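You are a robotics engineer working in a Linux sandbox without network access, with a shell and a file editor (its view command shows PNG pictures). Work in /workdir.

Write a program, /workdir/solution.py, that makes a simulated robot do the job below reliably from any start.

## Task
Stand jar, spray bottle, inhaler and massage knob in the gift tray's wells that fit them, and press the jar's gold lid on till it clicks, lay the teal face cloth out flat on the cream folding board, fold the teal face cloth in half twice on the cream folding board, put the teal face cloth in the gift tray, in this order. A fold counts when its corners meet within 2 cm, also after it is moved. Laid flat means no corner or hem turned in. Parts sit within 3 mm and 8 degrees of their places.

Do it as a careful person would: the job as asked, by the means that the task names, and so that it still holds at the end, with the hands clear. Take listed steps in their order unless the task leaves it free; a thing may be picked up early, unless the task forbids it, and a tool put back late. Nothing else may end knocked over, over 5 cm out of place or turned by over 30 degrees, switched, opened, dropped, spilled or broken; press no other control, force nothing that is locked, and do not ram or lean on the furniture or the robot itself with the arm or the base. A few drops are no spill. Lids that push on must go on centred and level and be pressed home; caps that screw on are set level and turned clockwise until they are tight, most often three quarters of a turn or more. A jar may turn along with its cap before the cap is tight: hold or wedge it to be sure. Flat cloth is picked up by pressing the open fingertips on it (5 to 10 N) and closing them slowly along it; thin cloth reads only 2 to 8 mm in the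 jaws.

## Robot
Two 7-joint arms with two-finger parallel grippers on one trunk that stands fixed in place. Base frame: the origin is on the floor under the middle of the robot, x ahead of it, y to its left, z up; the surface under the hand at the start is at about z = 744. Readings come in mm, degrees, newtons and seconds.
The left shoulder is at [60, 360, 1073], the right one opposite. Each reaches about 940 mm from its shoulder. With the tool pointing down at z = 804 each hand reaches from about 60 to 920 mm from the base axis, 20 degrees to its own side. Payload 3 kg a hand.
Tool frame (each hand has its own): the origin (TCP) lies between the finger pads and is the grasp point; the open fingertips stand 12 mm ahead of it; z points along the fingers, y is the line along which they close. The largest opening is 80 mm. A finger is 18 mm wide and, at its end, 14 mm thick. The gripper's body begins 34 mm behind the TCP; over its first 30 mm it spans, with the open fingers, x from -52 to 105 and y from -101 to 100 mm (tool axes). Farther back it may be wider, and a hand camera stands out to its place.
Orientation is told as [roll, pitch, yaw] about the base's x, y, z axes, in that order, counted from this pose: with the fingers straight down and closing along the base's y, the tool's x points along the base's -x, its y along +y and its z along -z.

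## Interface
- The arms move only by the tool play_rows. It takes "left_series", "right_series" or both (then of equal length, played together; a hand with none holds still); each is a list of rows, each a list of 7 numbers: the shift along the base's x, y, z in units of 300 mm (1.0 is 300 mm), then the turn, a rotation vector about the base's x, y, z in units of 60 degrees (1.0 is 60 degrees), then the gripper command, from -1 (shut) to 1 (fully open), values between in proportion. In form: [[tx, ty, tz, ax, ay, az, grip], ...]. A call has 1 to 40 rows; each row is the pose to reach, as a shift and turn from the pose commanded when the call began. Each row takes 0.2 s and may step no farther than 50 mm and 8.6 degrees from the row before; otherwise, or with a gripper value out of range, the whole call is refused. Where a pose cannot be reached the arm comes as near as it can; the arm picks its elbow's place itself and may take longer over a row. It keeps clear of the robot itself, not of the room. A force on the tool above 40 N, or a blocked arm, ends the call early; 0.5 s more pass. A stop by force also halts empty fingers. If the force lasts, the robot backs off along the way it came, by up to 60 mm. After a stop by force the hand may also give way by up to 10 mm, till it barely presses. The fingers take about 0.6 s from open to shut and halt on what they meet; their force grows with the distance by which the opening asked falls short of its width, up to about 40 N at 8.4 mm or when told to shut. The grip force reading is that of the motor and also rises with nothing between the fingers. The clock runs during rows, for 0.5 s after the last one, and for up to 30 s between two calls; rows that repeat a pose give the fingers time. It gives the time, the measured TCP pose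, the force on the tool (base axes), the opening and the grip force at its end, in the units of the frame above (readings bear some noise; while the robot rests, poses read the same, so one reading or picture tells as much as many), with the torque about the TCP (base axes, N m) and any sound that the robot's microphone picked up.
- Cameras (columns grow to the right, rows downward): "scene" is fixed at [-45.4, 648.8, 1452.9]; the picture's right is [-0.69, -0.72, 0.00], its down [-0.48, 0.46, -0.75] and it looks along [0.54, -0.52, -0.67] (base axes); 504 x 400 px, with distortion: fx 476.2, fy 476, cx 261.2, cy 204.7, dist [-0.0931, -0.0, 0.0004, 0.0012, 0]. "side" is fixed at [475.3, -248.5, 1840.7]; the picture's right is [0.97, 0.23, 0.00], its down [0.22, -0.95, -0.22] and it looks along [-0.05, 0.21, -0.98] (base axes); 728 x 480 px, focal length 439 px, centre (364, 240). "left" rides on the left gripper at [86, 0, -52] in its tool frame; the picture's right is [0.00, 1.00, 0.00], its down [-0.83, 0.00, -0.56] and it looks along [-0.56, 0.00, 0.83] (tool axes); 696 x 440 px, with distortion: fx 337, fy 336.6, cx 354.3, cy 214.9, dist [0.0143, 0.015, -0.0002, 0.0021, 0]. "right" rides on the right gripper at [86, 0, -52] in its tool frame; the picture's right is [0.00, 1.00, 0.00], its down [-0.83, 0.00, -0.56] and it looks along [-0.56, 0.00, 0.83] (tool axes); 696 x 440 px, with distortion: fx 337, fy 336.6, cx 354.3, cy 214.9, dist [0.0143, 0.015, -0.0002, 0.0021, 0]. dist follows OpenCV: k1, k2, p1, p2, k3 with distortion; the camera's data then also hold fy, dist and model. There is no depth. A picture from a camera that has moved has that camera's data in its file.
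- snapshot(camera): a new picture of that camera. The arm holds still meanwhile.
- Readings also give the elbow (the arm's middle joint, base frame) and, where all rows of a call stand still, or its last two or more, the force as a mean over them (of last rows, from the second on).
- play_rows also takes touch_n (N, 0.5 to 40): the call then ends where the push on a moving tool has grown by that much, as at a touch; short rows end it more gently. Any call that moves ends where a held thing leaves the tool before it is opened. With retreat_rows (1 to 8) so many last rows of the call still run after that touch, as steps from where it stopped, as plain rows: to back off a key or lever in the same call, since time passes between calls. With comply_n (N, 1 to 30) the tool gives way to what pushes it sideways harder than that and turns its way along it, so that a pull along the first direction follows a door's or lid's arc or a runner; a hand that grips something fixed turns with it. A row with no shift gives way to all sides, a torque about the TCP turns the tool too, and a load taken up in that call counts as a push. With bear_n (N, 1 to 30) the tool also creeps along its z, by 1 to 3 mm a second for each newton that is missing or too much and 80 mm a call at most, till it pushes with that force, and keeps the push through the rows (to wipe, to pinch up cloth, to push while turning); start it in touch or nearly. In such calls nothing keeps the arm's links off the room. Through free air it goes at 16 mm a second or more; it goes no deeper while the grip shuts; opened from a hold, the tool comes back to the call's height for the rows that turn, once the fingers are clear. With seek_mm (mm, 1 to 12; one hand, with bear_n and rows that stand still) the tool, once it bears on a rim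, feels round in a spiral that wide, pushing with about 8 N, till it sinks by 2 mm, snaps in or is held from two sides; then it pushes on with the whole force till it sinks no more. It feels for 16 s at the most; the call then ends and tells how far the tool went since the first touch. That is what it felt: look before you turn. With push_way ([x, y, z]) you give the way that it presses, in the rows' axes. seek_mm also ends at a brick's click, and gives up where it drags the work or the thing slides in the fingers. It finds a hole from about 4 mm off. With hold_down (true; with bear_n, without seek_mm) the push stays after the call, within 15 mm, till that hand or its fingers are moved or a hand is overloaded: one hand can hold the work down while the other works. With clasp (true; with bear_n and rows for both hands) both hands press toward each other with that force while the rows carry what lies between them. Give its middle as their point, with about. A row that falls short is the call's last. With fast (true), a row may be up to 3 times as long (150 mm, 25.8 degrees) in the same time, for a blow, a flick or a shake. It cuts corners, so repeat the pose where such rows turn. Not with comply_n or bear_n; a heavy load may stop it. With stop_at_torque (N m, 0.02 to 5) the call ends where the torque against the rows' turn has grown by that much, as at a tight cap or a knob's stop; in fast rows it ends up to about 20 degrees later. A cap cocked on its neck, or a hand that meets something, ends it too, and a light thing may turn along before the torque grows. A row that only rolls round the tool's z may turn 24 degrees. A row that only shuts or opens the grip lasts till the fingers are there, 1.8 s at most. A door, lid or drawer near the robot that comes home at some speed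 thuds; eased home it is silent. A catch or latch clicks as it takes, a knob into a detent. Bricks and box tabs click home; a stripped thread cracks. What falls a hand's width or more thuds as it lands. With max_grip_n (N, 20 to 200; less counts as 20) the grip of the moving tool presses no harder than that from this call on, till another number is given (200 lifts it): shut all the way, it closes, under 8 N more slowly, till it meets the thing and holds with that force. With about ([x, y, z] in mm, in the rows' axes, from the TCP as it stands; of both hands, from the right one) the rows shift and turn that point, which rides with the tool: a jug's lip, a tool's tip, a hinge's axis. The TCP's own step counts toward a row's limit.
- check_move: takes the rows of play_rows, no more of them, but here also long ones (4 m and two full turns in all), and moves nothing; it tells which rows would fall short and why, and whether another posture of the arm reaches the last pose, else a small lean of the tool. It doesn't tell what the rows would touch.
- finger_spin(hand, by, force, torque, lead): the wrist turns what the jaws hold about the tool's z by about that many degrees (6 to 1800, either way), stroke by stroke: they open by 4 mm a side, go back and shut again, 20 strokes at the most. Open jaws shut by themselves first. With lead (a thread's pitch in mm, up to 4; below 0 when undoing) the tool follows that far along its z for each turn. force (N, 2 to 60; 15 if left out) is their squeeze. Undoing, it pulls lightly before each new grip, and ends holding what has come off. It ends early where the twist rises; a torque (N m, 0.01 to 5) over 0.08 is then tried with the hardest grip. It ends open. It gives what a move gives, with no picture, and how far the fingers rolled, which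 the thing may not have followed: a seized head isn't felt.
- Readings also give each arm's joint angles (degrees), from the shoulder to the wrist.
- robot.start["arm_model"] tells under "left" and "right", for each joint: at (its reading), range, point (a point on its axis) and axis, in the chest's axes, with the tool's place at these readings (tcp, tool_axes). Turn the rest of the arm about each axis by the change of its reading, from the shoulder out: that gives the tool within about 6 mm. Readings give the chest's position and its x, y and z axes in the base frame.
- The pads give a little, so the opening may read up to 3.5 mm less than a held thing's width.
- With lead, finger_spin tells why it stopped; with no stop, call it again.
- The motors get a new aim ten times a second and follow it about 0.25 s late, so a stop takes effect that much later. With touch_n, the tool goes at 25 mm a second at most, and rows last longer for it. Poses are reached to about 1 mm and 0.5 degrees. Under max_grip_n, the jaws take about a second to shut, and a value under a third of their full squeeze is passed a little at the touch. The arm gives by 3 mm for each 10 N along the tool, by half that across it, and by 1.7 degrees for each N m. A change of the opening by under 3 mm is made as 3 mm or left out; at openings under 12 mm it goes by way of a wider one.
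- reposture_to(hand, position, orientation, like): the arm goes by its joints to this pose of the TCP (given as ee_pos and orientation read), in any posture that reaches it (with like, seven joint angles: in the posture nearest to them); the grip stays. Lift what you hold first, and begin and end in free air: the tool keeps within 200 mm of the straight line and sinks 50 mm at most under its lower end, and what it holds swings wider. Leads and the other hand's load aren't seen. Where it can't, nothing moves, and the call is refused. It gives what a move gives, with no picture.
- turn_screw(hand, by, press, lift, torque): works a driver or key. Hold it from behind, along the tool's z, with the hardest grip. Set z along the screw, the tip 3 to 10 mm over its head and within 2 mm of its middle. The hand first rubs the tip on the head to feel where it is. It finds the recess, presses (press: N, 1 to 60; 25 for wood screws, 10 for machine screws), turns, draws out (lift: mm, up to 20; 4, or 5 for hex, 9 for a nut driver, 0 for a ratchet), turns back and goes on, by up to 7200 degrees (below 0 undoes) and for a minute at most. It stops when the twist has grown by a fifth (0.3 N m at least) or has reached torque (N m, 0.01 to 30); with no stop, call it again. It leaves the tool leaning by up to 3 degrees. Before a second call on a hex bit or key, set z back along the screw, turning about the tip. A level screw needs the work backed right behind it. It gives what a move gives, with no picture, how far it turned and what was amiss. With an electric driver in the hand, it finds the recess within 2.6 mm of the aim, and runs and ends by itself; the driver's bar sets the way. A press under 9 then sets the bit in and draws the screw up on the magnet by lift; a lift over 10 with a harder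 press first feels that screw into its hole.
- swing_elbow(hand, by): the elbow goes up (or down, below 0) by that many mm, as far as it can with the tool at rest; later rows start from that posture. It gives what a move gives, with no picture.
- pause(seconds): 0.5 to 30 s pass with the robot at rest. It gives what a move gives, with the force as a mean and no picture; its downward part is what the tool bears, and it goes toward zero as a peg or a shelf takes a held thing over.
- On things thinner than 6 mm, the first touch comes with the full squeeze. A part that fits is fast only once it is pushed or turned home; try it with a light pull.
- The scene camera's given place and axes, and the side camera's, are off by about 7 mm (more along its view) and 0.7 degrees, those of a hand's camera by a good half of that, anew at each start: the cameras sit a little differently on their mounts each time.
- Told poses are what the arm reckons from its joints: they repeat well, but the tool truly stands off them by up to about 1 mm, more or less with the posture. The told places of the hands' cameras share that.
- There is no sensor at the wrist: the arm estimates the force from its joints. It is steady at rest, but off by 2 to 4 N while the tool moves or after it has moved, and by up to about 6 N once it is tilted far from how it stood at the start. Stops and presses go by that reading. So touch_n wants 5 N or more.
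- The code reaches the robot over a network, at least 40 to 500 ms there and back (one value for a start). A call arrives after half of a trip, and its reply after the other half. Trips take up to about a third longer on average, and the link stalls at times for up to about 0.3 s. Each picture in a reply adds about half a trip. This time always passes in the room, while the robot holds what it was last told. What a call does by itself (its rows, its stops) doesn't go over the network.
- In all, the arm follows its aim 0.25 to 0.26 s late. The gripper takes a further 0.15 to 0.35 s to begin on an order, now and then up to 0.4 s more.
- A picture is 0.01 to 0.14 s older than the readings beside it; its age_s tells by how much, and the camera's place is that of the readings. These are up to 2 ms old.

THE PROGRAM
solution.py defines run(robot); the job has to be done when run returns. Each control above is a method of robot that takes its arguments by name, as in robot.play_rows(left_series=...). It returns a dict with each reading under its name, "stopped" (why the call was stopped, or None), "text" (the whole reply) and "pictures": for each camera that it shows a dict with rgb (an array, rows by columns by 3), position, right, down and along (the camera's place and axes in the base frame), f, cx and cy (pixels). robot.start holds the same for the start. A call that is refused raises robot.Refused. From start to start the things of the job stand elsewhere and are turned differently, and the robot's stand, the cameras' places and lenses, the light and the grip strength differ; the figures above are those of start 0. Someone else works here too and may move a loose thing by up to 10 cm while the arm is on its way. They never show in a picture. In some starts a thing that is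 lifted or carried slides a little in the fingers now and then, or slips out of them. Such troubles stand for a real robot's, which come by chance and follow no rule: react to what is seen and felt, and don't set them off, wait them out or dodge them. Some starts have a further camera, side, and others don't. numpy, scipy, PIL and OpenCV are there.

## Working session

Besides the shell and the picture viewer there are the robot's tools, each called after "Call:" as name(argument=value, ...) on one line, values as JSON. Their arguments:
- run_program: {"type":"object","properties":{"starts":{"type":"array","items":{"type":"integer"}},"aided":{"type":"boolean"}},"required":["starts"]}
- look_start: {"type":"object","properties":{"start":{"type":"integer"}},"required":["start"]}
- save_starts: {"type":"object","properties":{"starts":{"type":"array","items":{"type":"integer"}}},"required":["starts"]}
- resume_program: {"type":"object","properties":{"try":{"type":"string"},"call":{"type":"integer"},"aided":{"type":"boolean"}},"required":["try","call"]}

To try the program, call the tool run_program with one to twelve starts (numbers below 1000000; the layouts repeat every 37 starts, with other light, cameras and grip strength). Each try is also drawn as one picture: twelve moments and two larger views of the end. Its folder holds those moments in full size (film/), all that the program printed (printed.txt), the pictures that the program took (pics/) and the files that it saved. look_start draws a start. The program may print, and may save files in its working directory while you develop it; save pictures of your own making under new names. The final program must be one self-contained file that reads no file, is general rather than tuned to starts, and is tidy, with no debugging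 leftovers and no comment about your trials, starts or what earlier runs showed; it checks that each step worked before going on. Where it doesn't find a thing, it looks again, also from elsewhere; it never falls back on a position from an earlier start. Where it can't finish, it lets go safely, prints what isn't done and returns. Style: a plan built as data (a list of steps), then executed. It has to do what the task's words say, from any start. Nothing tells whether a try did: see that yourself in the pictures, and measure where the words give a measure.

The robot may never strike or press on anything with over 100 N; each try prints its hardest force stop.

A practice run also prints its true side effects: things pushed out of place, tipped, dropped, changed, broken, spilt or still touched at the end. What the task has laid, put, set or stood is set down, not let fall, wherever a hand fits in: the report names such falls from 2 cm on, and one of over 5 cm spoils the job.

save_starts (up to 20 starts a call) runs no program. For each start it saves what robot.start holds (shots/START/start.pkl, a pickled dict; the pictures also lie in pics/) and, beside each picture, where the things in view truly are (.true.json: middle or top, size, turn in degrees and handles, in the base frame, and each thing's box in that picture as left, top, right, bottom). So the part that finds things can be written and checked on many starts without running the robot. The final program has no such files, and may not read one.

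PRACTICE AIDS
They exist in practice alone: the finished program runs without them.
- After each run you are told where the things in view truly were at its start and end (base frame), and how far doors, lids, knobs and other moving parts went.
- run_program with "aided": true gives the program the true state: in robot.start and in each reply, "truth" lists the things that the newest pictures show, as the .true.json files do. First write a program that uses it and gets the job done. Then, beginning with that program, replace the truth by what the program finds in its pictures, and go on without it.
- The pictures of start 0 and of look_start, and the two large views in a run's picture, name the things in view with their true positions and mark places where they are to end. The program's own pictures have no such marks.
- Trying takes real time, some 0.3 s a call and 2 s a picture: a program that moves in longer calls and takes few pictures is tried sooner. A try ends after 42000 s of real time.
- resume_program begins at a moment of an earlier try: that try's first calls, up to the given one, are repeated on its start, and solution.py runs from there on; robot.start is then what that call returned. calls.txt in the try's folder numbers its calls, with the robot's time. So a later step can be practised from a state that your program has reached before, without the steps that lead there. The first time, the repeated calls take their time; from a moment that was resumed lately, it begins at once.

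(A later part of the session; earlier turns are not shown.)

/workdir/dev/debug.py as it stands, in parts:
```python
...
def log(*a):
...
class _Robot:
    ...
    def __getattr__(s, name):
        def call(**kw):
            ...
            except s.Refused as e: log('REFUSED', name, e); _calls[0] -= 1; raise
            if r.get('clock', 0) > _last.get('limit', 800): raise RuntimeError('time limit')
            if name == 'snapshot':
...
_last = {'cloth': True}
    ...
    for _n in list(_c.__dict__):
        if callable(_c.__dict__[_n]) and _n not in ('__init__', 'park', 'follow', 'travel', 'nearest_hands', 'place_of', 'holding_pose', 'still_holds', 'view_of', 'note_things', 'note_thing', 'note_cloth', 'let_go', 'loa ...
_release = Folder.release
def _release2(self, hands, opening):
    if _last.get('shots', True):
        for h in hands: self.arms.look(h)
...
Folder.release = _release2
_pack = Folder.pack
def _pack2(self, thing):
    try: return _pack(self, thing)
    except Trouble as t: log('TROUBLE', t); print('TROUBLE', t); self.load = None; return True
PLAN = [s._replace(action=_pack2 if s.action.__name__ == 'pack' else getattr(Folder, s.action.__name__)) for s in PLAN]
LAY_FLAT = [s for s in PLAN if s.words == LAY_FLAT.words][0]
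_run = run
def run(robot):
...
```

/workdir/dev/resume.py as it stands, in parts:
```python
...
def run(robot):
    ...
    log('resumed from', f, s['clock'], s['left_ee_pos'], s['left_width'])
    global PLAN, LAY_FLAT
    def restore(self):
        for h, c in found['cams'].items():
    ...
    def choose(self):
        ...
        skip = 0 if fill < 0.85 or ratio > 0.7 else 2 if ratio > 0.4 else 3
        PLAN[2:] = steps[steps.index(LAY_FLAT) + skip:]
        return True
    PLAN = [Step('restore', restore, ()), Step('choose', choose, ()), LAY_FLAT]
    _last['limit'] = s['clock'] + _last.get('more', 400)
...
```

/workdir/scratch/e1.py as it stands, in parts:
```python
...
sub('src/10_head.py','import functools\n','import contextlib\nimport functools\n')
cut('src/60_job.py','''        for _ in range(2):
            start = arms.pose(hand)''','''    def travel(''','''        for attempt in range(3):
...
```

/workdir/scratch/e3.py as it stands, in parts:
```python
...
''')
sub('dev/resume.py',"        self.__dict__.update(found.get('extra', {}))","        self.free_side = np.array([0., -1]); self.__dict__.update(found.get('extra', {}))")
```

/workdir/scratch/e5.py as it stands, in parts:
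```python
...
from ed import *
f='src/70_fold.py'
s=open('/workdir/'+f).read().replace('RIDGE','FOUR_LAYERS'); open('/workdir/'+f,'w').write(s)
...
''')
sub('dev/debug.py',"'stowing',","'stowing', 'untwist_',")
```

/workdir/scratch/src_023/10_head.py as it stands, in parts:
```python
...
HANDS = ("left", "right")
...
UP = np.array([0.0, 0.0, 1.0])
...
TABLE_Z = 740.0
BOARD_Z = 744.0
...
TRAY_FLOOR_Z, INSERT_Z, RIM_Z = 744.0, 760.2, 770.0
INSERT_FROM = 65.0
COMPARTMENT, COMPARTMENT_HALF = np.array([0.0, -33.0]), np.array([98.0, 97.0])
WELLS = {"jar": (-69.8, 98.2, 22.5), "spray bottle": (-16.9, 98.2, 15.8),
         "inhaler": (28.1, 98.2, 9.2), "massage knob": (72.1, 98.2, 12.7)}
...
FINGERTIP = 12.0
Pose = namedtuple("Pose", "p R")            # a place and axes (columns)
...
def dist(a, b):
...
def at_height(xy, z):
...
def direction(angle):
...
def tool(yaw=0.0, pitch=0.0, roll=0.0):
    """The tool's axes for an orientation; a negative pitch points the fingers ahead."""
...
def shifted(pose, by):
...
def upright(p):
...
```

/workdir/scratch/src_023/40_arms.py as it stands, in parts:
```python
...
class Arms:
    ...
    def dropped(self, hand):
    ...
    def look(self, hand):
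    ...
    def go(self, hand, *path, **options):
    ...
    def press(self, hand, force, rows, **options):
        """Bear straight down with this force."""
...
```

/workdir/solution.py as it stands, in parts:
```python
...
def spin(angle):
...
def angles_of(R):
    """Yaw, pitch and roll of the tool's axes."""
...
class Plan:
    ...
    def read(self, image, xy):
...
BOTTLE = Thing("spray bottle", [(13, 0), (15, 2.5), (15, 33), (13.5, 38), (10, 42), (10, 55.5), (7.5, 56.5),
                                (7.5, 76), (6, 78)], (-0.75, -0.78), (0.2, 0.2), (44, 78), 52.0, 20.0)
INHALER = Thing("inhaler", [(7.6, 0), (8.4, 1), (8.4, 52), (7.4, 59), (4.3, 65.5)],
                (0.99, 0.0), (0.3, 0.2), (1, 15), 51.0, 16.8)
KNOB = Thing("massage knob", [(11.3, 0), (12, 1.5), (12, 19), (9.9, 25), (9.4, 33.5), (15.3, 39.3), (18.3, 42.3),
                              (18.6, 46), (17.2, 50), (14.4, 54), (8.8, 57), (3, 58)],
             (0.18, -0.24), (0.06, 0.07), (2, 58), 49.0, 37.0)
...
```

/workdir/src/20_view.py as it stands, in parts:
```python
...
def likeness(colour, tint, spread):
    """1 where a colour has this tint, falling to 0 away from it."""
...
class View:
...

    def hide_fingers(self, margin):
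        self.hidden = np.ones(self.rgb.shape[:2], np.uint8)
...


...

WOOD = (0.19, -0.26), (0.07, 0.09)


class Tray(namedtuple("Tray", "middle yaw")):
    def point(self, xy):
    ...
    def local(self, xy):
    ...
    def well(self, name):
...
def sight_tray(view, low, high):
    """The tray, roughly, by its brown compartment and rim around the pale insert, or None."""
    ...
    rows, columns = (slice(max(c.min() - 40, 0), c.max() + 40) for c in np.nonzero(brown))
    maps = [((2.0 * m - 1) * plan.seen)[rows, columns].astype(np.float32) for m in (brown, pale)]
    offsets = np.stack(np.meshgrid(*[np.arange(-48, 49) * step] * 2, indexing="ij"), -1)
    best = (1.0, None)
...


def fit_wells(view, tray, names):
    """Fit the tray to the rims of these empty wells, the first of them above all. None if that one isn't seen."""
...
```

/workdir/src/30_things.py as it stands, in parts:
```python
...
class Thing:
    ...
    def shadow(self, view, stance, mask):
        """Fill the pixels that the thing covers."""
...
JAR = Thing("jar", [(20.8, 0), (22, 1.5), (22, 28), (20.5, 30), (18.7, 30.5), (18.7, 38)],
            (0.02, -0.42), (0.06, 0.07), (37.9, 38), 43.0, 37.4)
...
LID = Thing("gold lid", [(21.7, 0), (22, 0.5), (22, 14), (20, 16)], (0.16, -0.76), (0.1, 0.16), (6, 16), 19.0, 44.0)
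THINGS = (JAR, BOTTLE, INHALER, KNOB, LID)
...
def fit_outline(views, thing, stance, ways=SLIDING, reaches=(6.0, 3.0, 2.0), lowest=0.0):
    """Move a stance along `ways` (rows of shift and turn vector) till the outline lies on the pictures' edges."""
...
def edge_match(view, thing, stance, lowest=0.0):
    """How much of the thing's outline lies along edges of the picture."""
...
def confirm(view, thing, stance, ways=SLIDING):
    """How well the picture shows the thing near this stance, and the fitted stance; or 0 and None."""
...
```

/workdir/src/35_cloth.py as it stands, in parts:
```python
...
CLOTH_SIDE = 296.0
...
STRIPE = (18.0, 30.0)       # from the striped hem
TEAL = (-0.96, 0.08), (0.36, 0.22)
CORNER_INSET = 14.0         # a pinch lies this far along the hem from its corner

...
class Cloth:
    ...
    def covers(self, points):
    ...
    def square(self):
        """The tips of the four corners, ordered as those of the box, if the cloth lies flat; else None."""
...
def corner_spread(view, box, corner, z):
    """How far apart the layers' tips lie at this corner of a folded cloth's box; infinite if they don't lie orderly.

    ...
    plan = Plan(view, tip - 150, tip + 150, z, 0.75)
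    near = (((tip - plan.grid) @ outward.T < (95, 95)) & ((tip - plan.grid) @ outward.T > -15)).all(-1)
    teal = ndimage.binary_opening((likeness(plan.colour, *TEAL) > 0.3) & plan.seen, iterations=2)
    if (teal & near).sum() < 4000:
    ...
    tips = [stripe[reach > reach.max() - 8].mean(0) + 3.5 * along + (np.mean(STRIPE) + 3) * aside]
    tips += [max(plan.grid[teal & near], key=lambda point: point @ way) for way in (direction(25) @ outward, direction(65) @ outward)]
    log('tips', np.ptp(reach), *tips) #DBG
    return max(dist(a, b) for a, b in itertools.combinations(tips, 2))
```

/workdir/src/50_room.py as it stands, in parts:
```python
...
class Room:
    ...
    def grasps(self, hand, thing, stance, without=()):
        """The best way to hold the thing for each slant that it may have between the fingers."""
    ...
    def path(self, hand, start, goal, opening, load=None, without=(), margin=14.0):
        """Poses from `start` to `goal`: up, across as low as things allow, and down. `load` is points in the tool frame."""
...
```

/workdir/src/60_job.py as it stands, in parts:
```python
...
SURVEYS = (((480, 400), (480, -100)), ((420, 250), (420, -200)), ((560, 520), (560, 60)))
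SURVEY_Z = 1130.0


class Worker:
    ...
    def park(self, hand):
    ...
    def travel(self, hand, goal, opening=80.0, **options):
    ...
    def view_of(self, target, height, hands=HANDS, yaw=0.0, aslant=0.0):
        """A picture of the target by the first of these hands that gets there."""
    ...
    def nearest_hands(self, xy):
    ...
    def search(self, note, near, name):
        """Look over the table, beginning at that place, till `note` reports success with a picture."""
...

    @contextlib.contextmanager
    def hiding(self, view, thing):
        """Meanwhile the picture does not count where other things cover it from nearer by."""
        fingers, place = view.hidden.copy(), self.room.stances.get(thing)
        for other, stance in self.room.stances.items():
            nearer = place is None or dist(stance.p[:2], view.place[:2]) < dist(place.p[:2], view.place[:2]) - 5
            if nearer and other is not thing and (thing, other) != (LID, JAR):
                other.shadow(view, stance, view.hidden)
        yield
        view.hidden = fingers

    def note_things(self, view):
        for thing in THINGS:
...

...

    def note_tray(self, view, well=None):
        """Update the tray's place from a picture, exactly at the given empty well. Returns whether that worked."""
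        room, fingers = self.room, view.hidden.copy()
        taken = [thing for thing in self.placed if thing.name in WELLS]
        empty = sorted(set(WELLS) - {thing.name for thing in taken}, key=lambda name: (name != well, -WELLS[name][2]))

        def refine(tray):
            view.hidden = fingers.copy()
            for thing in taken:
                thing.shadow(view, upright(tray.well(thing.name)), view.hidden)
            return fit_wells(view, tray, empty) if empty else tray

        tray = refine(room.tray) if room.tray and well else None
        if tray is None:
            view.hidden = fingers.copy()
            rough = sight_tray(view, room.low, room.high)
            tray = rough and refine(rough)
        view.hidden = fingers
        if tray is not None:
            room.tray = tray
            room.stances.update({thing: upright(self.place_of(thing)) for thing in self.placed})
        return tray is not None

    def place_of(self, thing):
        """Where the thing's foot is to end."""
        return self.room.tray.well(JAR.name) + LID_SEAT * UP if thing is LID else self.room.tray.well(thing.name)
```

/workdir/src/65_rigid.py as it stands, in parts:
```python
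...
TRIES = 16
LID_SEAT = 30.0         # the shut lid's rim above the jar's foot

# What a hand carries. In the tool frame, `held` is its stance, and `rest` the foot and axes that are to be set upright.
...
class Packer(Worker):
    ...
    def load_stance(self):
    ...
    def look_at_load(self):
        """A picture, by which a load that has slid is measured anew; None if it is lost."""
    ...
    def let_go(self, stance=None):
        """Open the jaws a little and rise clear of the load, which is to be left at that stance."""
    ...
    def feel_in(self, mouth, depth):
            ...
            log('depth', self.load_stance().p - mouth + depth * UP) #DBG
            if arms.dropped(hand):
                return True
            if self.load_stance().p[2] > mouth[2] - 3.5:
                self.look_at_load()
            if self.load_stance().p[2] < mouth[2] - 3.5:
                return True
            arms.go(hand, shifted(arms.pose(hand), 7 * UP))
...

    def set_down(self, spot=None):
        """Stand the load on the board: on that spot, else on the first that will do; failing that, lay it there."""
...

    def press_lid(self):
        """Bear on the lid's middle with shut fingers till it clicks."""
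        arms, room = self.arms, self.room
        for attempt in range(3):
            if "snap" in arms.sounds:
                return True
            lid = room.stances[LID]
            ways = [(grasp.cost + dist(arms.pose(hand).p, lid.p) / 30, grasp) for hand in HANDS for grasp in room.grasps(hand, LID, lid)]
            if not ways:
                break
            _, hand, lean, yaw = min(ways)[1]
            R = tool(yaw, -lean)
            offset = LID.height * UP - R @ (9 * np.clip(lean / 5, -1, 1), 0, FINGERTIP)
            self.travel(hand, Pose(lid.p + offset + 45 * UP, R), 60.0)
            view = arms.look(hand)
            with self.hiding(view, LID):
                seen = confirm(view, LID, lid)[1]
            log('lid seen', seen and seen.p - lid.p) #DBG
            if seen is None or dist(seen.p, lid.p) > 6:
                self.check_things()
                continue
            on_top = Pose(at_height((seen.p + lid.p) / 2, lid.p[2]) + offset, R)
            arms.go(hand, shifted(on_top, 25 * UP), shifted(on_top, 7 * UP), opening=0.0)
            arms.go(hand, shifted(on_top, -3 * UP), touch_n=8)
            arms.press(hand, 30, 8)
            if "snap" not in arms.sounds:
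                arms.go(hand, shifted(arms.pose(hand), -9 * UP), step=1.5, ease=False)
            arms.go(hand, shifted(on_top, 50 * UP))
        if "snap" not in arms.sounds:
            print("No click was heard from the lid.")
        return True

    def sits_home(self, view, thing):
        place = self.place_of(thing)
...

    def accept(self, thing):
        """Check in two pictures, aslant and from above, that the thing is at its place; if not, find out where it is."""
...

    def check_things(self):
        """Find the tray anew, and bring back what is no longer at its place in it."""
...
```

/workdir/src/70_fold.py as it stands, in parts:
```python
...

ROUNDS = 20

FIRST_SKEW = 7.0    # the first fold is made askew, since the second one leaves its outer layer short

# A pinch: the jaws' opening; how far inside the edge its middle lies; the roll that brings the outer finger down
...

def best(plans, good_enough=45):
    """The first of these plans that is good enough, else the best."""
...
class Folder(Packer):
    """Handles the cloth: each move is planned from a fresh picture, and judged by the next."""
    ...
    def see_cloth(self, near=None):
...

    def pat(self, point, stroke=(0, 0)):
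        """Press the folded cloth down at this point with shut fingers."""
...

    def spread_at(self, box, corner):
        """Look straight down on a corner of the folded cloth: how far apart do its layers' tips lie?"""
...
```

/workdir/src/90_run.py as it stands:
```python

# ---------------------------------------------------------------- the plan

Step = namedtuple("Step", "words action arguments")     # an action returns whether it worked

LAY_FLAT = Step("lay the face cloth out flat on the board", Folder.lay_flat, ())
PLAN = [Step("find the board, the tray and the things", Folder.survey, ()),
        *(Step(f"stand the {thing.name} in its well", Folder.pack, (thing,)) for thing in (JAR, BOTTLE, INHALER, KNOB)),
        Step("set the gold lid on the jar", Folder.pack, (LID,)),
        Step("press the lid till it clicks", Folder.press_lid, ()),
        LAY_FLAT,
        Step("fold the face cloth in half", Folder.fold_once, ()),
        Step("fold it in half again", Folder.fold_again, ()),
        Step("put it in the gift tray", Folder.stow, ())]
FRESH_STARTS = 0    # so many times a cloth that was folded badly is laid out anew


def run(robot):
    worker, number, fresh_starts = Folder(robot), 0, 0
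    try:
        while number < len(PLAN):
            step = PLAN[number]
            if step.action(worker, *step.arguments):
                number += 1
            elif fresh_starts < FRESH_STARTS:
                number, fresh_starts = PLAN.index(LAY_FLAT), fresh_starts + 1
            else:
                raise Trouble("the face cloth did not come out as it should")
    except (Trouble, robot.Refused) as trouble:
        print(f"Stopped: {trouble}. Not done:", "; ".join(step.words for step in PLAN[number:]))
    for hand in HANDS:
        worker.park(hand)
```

```bash
cd /workdir; python3 - <<'E'
import sys; sys.path.insert(0,'tools')
from ed import *
f='src/35_cloth.py'
sub(f,"TEAL = (-0.96, 0.08), (0.36, 0.22)\n","")
sub(f,'''    tips += [max(plan.grid[teal & near], key=lambda point: point @ way) for way in (direction(25) @ outward, direction(65) @ outward)]
''','''    points = plan.grid[teal & near] - 2 * outward.sum(0)
    tips += [points[(points @ (direction(angle) @ outward)).argmax()] for angle in (25, 65)]
''')
sub(f,'''    near = (((tip - plan.grid) @ outward.T < (95, 95)) & ((tip - plan.grid) @ outward.T > -15)).all(-1)
''','''    near = (np.abs((tip - plan.grid) @ outward.T - 45) < 60).all(-1)
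''')
f='src/20_view.py'
sub(f,"WOOD = (0.19, -0.26), (0.07, 0.09)\n","WOOD = (0.19, -0.26), (0.07, 0.09)      # a tint and its spread\nTEAL = (-0.96, 0.08), (0.36, 0.22)\n")
sub(f,'''    maps = [((2.0 * m - 1) * plan.seen)[rows, columns].astype(np.float32) for m in (brown, pale)]
''','''    bare = plan.seen & (likeness(plan.colour, *TEAL) < 0.3)
    maps = [((2.0 * m - 1) * bare)[rows, columns].astype(np.float32) for m in (brown, pale)]
''')
f='src/60_job.py'
cut(f,"    def note_tray(self, view, well=None):","    def place_of(",'''    def note_tray(self, view, well=None):
        """Update the tray's place from a picture, most exactly at the given empty well. Returns whether that worked."""
        room = self.room
        tray = room.tray and self.fit_tray(view, room.tray, well)
        if tray is None:
            rough = sight_tray(view, room.low, room.high)
            tray = rough and self.fit_tray(view, rough, well)
        if tray is not None:
            room.tray = tray
            room.stances.update({thing: upright(self.place_of(thing)) for thing in self.placed})
        return tray is not None

    def fit_tray(self, view, tray, well):
        """The tray near this place, by its empty wells or else by the things in it; or None."""
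        taken = {thing: upright(tray.well(thing.name)) for thing in self.placed if thing.name in WELLS}
        empty = sorted(set(WELLS) - {thing.name for thing in taken}, key=lambda name: (name != well, -WELLS[name][2]))
        if empty:
            with view.without(taken):
                found = fit_wells(view, tray, empty)
            if found or well:
                return found
        if LID in self.placed:
            taken[LID] = shifted(taken.pop(JAR), LID_SEAT * UP)
        pairs = []
        for thing, stance in taken.items():
            fitted = fit_outline([view], thing, stance, reaches=(9.0, 5.0, 3.0, 2.0), lowest=INSERT_Z + 2)
            if edge_match(view, thing, fitted, INSERT_Z + 2) > 0.7:
                pairs.append((tray.local(stance.p), fitted.p[:2]))
        if len(pairs) < min(max(len(taken), 2), 3):
            return None
        wells, places = np.swapaxes(pairs, 0, 1)
        fit = least_squares(lambda v: (Tray(v[:2], v[2]).point(wells) - places).ravel(), [*tray.middle, tray.yaw])
        log('tray by things', fit.x, fit.fun) #DBG
        return Tray(fit.x[:2], fit.x[2]) if np.abs(fit.fun).max() < 3 else None

''')
cut(f,"    @contextlib.contextmanager\n    def hiding","    def note_things",'''    def hiding(self, view, thing):
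        """Meanwhile the picture does not count where other things cover it from nearer by."""
        place = self.room.stances.get(thing)
        limit = math.inf if place is None else dist(place.p[:2], view.place[:2]) - 5
        return view.without({other: stance for other, stance in self.room.stances.items()
                             if dist(stance.p[:2], view.place[:2]) < limit and other is not thing and (thing, other) != (LID, JAR)})

''')
sub(f,'''SURVEY_Z = 1130.0
''','''SURVEY_Z = 1130.0
LID_SEAT = 30.0         # the shut lid's rim above the jar's foot
''')
sub('src/20_view.py','''    def hide_fingers(self, margin):''','''    @contextlib.contextmanager
    def without(self, stances):
        """Meanwhile the picture does not count where these things cover it."""
        before = self.hidden.copy()
        for thing, stance in stances.items():
            thing.shadow(self, stance, self.hidden)
        yield
        self.hidden = before

    def hide_fingers(self, margin):''')
f='src/65_rigid.py'
sub(f,"LID_SEAT = 30.0         # the shut lid's rim above the jar's foot\n","")
sub(f,'''            if arms.dropped(hand):
                return True
            if self.load_stance().p[2] > mouth[2] - 3.5:
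                self.look_at_load()
            if self.load_stance().p[2] < mouth[2] - 3.5:
''','''            if arms.dropped(hand):
                return True
            if self.load_stance().p[2] > mouth[2] - 3.5:
                self.look_at_load()
            if self.load_stance().p[2] < mouth[2] - 3.5:
''')
cut(f,"    def press_lid(self):","    def sits_home(",'''    def press_lid(self):
        """Bear on the lid's middle with shut fingers till it clicks."""
        arms, room = self.arms, self.room
        for _ in range(3):
            lid = room.stances[LID]
            ways = [(grasp.cost + dist(arms.pose(hand).p, lid.p) / 30, grasp) for hand in HANDS for grasp in room.grasps(hand, LID, lid)]
            if "snap" in arms.sounds or not ways:
                break
            _, hand, lean, yaw = min(ways)[1]
            R = tool(yaw, -lean)
            offset = LID.height * UP - R @ (9 * np.clip(lean / 5, -1, 1), 0, FINGERTIP)
            self.travel(hand, Pose(lid.p + offset + 45 * UP, R), 60.0)
            view = arms.look(hand)
            with self.hiding(view, LID):
                seen = confirm(view, LID, lid)[1]
            log('lid seen', seen and seen.p - lid.p) #DBG
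            if seen is None or dist(seen.p, lid.p) > 6:
                if not self.accept(LID):
                    return False
                seen = lid = room.stances[LID]
                self.travel(hand, Pose(lid.p + offset + 45 * UP, R), 60.0)
            on_top = Pose(at_height((seen.p + lid.p) / 2, lid.p[2]) + offset, R)
            arms.go(hand, shifted(on_top, 25 * UP), shifted(on_top, 7 * UP), opening=0.0)
            arms.go(hand, shifted(on_top, -3 * UP), touch_n=8)
            arms.press(hand, 30, 8)
            if "snap" not in arms.sounds:
                arms.go(hand, shifted(arms.pose(hand), -9 * UP), step=1.5, ease=False)
            arms.go(hand, shifted(on_top, 50 * UP))
        if "snap" not in arms.sounds:
            print("No click was heard from the lid.")
        return True

''')
cut(f,"    def check_things(self):",None,'''    def see_tray(self):
        """Look down on the tray's wells and bring its place up to date. Returns the picture."""
        for _ in range(2):
            wells = at_height(self.room.tray.point((0, INSERT_FROM)), RIM_Z)
            view = self.view_of(wells, 260, self.nearest_hands(wells))
            if self.note_tray(view) and self.room.tray.covers(wells):
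                break
            with contextlib.suppress(Trouble):
                self.search(self.note_tray, wells[:2] - self.room.board, "gift tray")
        return view

    def check_things(self):
        view = self.see_tray()
        return all(self.sits_home(view, thing) or self.accept(thing) for thing in THINGS[1:])

    def empty_hands(self):
        """Set down what is still held."""
        with contextlib.suppress(Trouble):
            if self.load:
                self.set_down()
        if self.load:
            pose = self.arms.pose(self.load.hand)
            self.arms.go(self.load.hand, Pose(at_height(pose.p, TABLE_Z + FINGERTIP), pose.R), touch_n=6)
            self.let_go()
''')
f='src/70_fold.py'
cut(f,"    def pat(self, point","    def spread_at(","")
cut(f,"    def spread_at(",None,'''    def corners_meet(self, box, corner, allowance=0.0):
        """Look straight down on a corner of the folded cloth: do the tips of its layers lie together?"""
        tip = at_height(box[corner], BOARD_Z + 14)
        spread = corner_spread(self.view_of(tip, 210, self.nearest_hands(tip)), box, corner, tip[2])
        log('close look', round(spread, 1)) #DBG
        return spread < min(MEETING + allowance + self.setbacks / 2, 20)

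    def see_box(self, near):
        box = self.see_cloth(near).box((1, 0))
        log('box', *box, dist(box[0], box[1]), dist(box[1], box[2]), self.cloth.area) #DBG
        return box

    def fold_once(self):
        tips = self.cloth.square()
        self.handle(self.first_fold(tips, self.side), step=24.0)
        box = self.see_box(tips[1:3].mean(0) - (70, 0))
        return has_sides(box, CLOTH_SIDE / 2, CLOTH_SIDE) and self.corners_meet(box, 1, 3) and self.corners_meet(box, 2, 3)

    def fold_again(self):
        box = self.cloth.box((1, 0))
        for _ in range(3):
            done = self.handle(best(self.second_folds(box, self.side)), step=24.0)
            box = self.see_box(box.mean(0) + (0, done * self.side * CLOTH_SIDE / 4))
            if done or not has_sides(box, CLOTH_SIDE / 2, CLOTH_SIDE):
                break
        return has_sides(box, CLOTH_SIDE / 2, CLOTH_SIDE / 2) and self.corners_meet(box, 1 + (self.side > 0))

    def stow(self):
        box = self.cloth.box((1, 0))
        for _ in range(3):
            self.see_tray()
            plan = best(self.stowings(box, self.side))
            if self.handle(plan, halt=4, step=24.0):
                self.see_tray()
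                box = self.see_box(self.room.tray.point(COMPARTMENT))
                (edge, _), = plan.pinches.values()
                inside = (np.abs(self.room.tray.local(self.cloth.outline) - COMPARTMENT) < COMPARTMENT_HALF + 8).all()
                log('inside', inside, np.abs(self.room.tray.local(self.cloth.outline) - COMPARTMENT).max(0)) #DBG
                return inside and has_sides(box, CLOTH_SIDE / 2, CLOTH_SIDE / 2) and self.corners_meet(box, self.stowed_corner(box, plan), 2)
            box = self.see_box(box.mean(0))
            if not has_sides(box, CLOTH_SIDE / 2, CLOTH_SIDE / 2):
                break
        return False
''')
E
grep -n "def handle" -A22 src/70_fold.py | head -5
```

```text
103:    def handle(self, plan, halt=None, step=30.0):
104-        """Pinch, carry and let go as planned, resting at the pose `halt`. Returns whether all went through."""
105-        arms = self.arms
106-        if plan.cost == math.inf:
107-            raise Trouble("the hands find no way to take the face cloth")
```

```bash
cd /workdir; python3 - <<'E'
import sys; sys.path.insert(0,'tools')
from ed import *
f='src/70_fold.py'
cut(f,"    def see_box(",None,'''    def see_box(self, near, ahead=(1, 0)):
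        box = self.see_cloth(near).box(ahead)
        log('box', *box, dist(box[0], box[1]), dist(box[1], box[2]), self.cloth.area) #DBG
        return box

    def fold_once(self):
        tips = self.cloth.square()
        self.handle(self.first_fold(tips, self.side), step=24.0)
        box = self.see_box(tips[1:3].mean(0) - (70, 0))
        return has_sides(box, HALF) and self.corners_meet(box, 1, 3) and self.corners_meet(box, 2, 3)

    def fold_again(self):
        box = self.cloth.box((1, 0))
        for _ in range(3):
            done = self.handle(best(self.second_folds(box, self.side)), step=24.0)
            box = self.see_box(box.mean(0) + (0, done * self.side * CLOTH_SIDE / 4))
            if done or not has_sides(box, HALF):
                break
        return has_sides(box, QUARTER) and self.corners_meet(box, 1 + (self.side > 0))

    def stow(self):
        box = self.cloth.box((1, 0))
        self.see_tray()
        for _ in range(3):
            plan = best(self.stowings(box, self.side))
            if self.handle(plan, halt=4, step=24.0):
                break
            box = self.see_box(box.mean(0))
            if not has_sides(box, QUARTER):
                return False
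        self.see_tray()
        tray, (path,) = self.room.tray, plan.paths.values()
        box = self.see_box(tray.point(COMPARTMENT), spin(angles_of(path[-1].R)[0] - angles_of(path[0].R)[0]) @ (box[1] - box[0]))
        inside = (np.abs(tray.local(self.cloth.outline) - COMPARTMENT) < COMPARTMENT_HALF + 8).all()
        log('inside', inside, np.abs(tray.local(self.cloth.outline) - COMPARTMENT).max(0)) #DBG
        return inside and has_sides(box, QUARTER) and self.corners_meet(box, 1 + (self.side > 0), 2)
''')
sub(f,'''ROUNDS = 20
''','''ROUNDS = 20
MEETING = 16.0      # the farthest that the tips of a good fold are seen to lie apart
HALF, QUARTER = (156, 302), (158, 158)      # the sides of the folded cloth
''')
sub(f,'''def best(plans''','''def has_sides(box, sides):
    return bool((np.abs(np.linalg.norm(box[1:3] - box[:2], axis=1) - sides) < 20).all())


def best(plans''')
sub('src/60_job.py',"        self.load = None\n","        self.load = None\n        self.setbacks = 0\n")
open('src/90_run.py','w').write('''

# ---------------------------------------------------------------- the plan

# An action returns whether it worked. If it did not, the work goes on from `back` steps earlier.
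Step = namedtuple("Step", "words action arguments back", defaults=((), 0))

PLAN = [Step("find the board, the tray and the things", Folder.survey),
        *(Step(f"stand the {thing.name} in its well", Folder.pack, (thing,)) for thing in (JAR, BOTTLE, INHALER, KNOB)),
        Step("set the gold lid on the jar", Folder.pack, (LID,)),
        Step("press the lid till it clicks", Folder.press_lid, back=1),
        Step("check the things in the tray", Folder.check_things, back=5),
        Step("lay the face cloth out flat on the board", Folder.lay_flat),
        Step("fold the face cloth in half", Folder.fold_once, back=1),
        Step("fold it in half again", Folder.fold_again, back=2),
        Step("put it in the gift tray", Folder.stow, back=3),
        Step("check the things in the tray once more", Folder.check_things, back=10)]
MOST_SETBACKS = 10
PATIENCE = 2400.0       # seconds after which a step that fails is not tried again


def run(robot):
    worker, number = Folder(robot), 0
    while number < len(PLAN):
        step = PLAN[number]
        try:
            worked = step.action(worker, *step.arguments)
        except (Trouble, robot.Refused) as trouble:
            print(f"Could not {step.words}: {trouble}")
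            worked = False
            worker.empty_hands()
        number += 1 if worked else -step.back
        worker.setbacks += not worked
        if not worked and (worker.setbacks > MOST_SETBACKS or worker.arms.reading["clock"] > PATIENCE):
            print("Not done:", "; ".join(step.words for step in PLAN[number:]))
            break
    if worker.room:
        for hand in HANDS:
            worker.park(hand)
''')
f='dev/debug.py'
cut(f,"_pack = Folder.pack","_run = run","PLAN = [s._replace(action=getattr(Folder, s.action.__name__)) for s in PLAN]\n")
sub(f,"_last.get('limit', 800)","_last.get('limit', 1300)")
sub(f,"'at_place', ","'at_place', 'see_box', 'fit_tray', ")
sub(f,"_last.get('shots', True)","_last.get('shots', False)")
f='dev/resume.py'
sub(f,"    global PLAN, LAY_FLAT\n","    global PLAN\n")
sub(f,"steps[steps.index(LAY_FLAT) + skip:]","steps[8 + skip:]")
sub(f,"Step('choose', choose, ()), LAY_FLAT]","Step('choose', choose, ()), steps[8]]")
E
cat > dev/sabotage.py <<'E'

# rigid things only; each thing is dropped once on its way
import random as _random
PLAN = PLAN[:8]
_last.update(cloth=False, limit=900, dropped=set())
_carry = Folder.carry
def _carry2(self, base, height, without=()):
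    thing, arms = self.load.thing, self.arms
    r = _random.Random(str(arms.reading['clock']) + thing.name)
    if thing in _last['dropped'] or height < 50: return _carry(self, base, height, without)
    _last['dropped'].add(thing)
    if r.random() < 0.4: return _carry(self, base, height, without)
    play = arms.play
    def play2(tracks, **o):
        hand = self.load.hand
        if hand not in tracks or len(tracks[hand]) < 4: return play(tracks, **o)
        arms.play = play
        t = tracks[hand]; k = int(len(t) * r.uniform(0.15, 1.0) ** 0.7); k = min(max(k, 2), len(t))
        play({hand: t[:max(k - 3, 1)]}); play({hand: [(p, 70.0) for p, _ in t[max(k - 3, 1):k]] + [(t[k - 1][0], 70.0)] * 2})
        log('SABOTAGE', thing.name, k, len(t), arms.pose(hand).p)
        return play({hand: [(t[k - 1][0], 0.0)] * 6}) or 'dropped'
    arms.play = play2
    try: return _carry(self, base, height, without)
    finally: arms.play = play
Folder.carry = _carry2
E
cat > tools/build.sh <<'E'
#!/bin/bash
# build.sh final | build.sh [extra files]
cd /workdir
if [ "$1" = final ]; then cat src/*.py | grep -v '#DBG$' > solution.py; else cat src/*.py dev/debug.py "$@" > solution.py; fi
python3 -c "import ast;ast.parse(open('/workdir/solution.py').read())" && python3 -c "
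import sys;sys.path.insert(0,'/workdir');import solution" && wc -l solution.py
python3 -m pyflakes solution.py 2>/dev/null | head
E
tools/build.sh dev/sabotage.py; sed -n '/def feel_in/,/def set_down/p' src/65_rigid.py
```

```text
2203 solution.py
    def feel_in(self, mouth, depth):
        """Lower the load over or into a mouth, trying places round it while it meets the rim. Returns whether it went."""
        arms, hand = self.arms, self.load.hand
        for offset in at_height([(0, 0), *2.5 * ring(6)[[0, 3, 1, 4, 2, 5]]], 0):
            self.lower(mouth + offset, depth + 4)
            log('depth', self.load_stance().p - mouth + depth * UP) #DBG
            if arms.dropped(hand):
                return True
            if self.load_stance().p[2] > mouth[2] - 3.5:
                self.look_at_load()
            if self.load_stance().p[2] < mouth[2] - 3.5:
                return True
            arms.go(hand, shifted(arms.pose(hand), 7 * UP))
        arms.go(hand, shifted(arms.pose(hand), 30 * UP))
        return False

    def set_down(self, spot=None):
```

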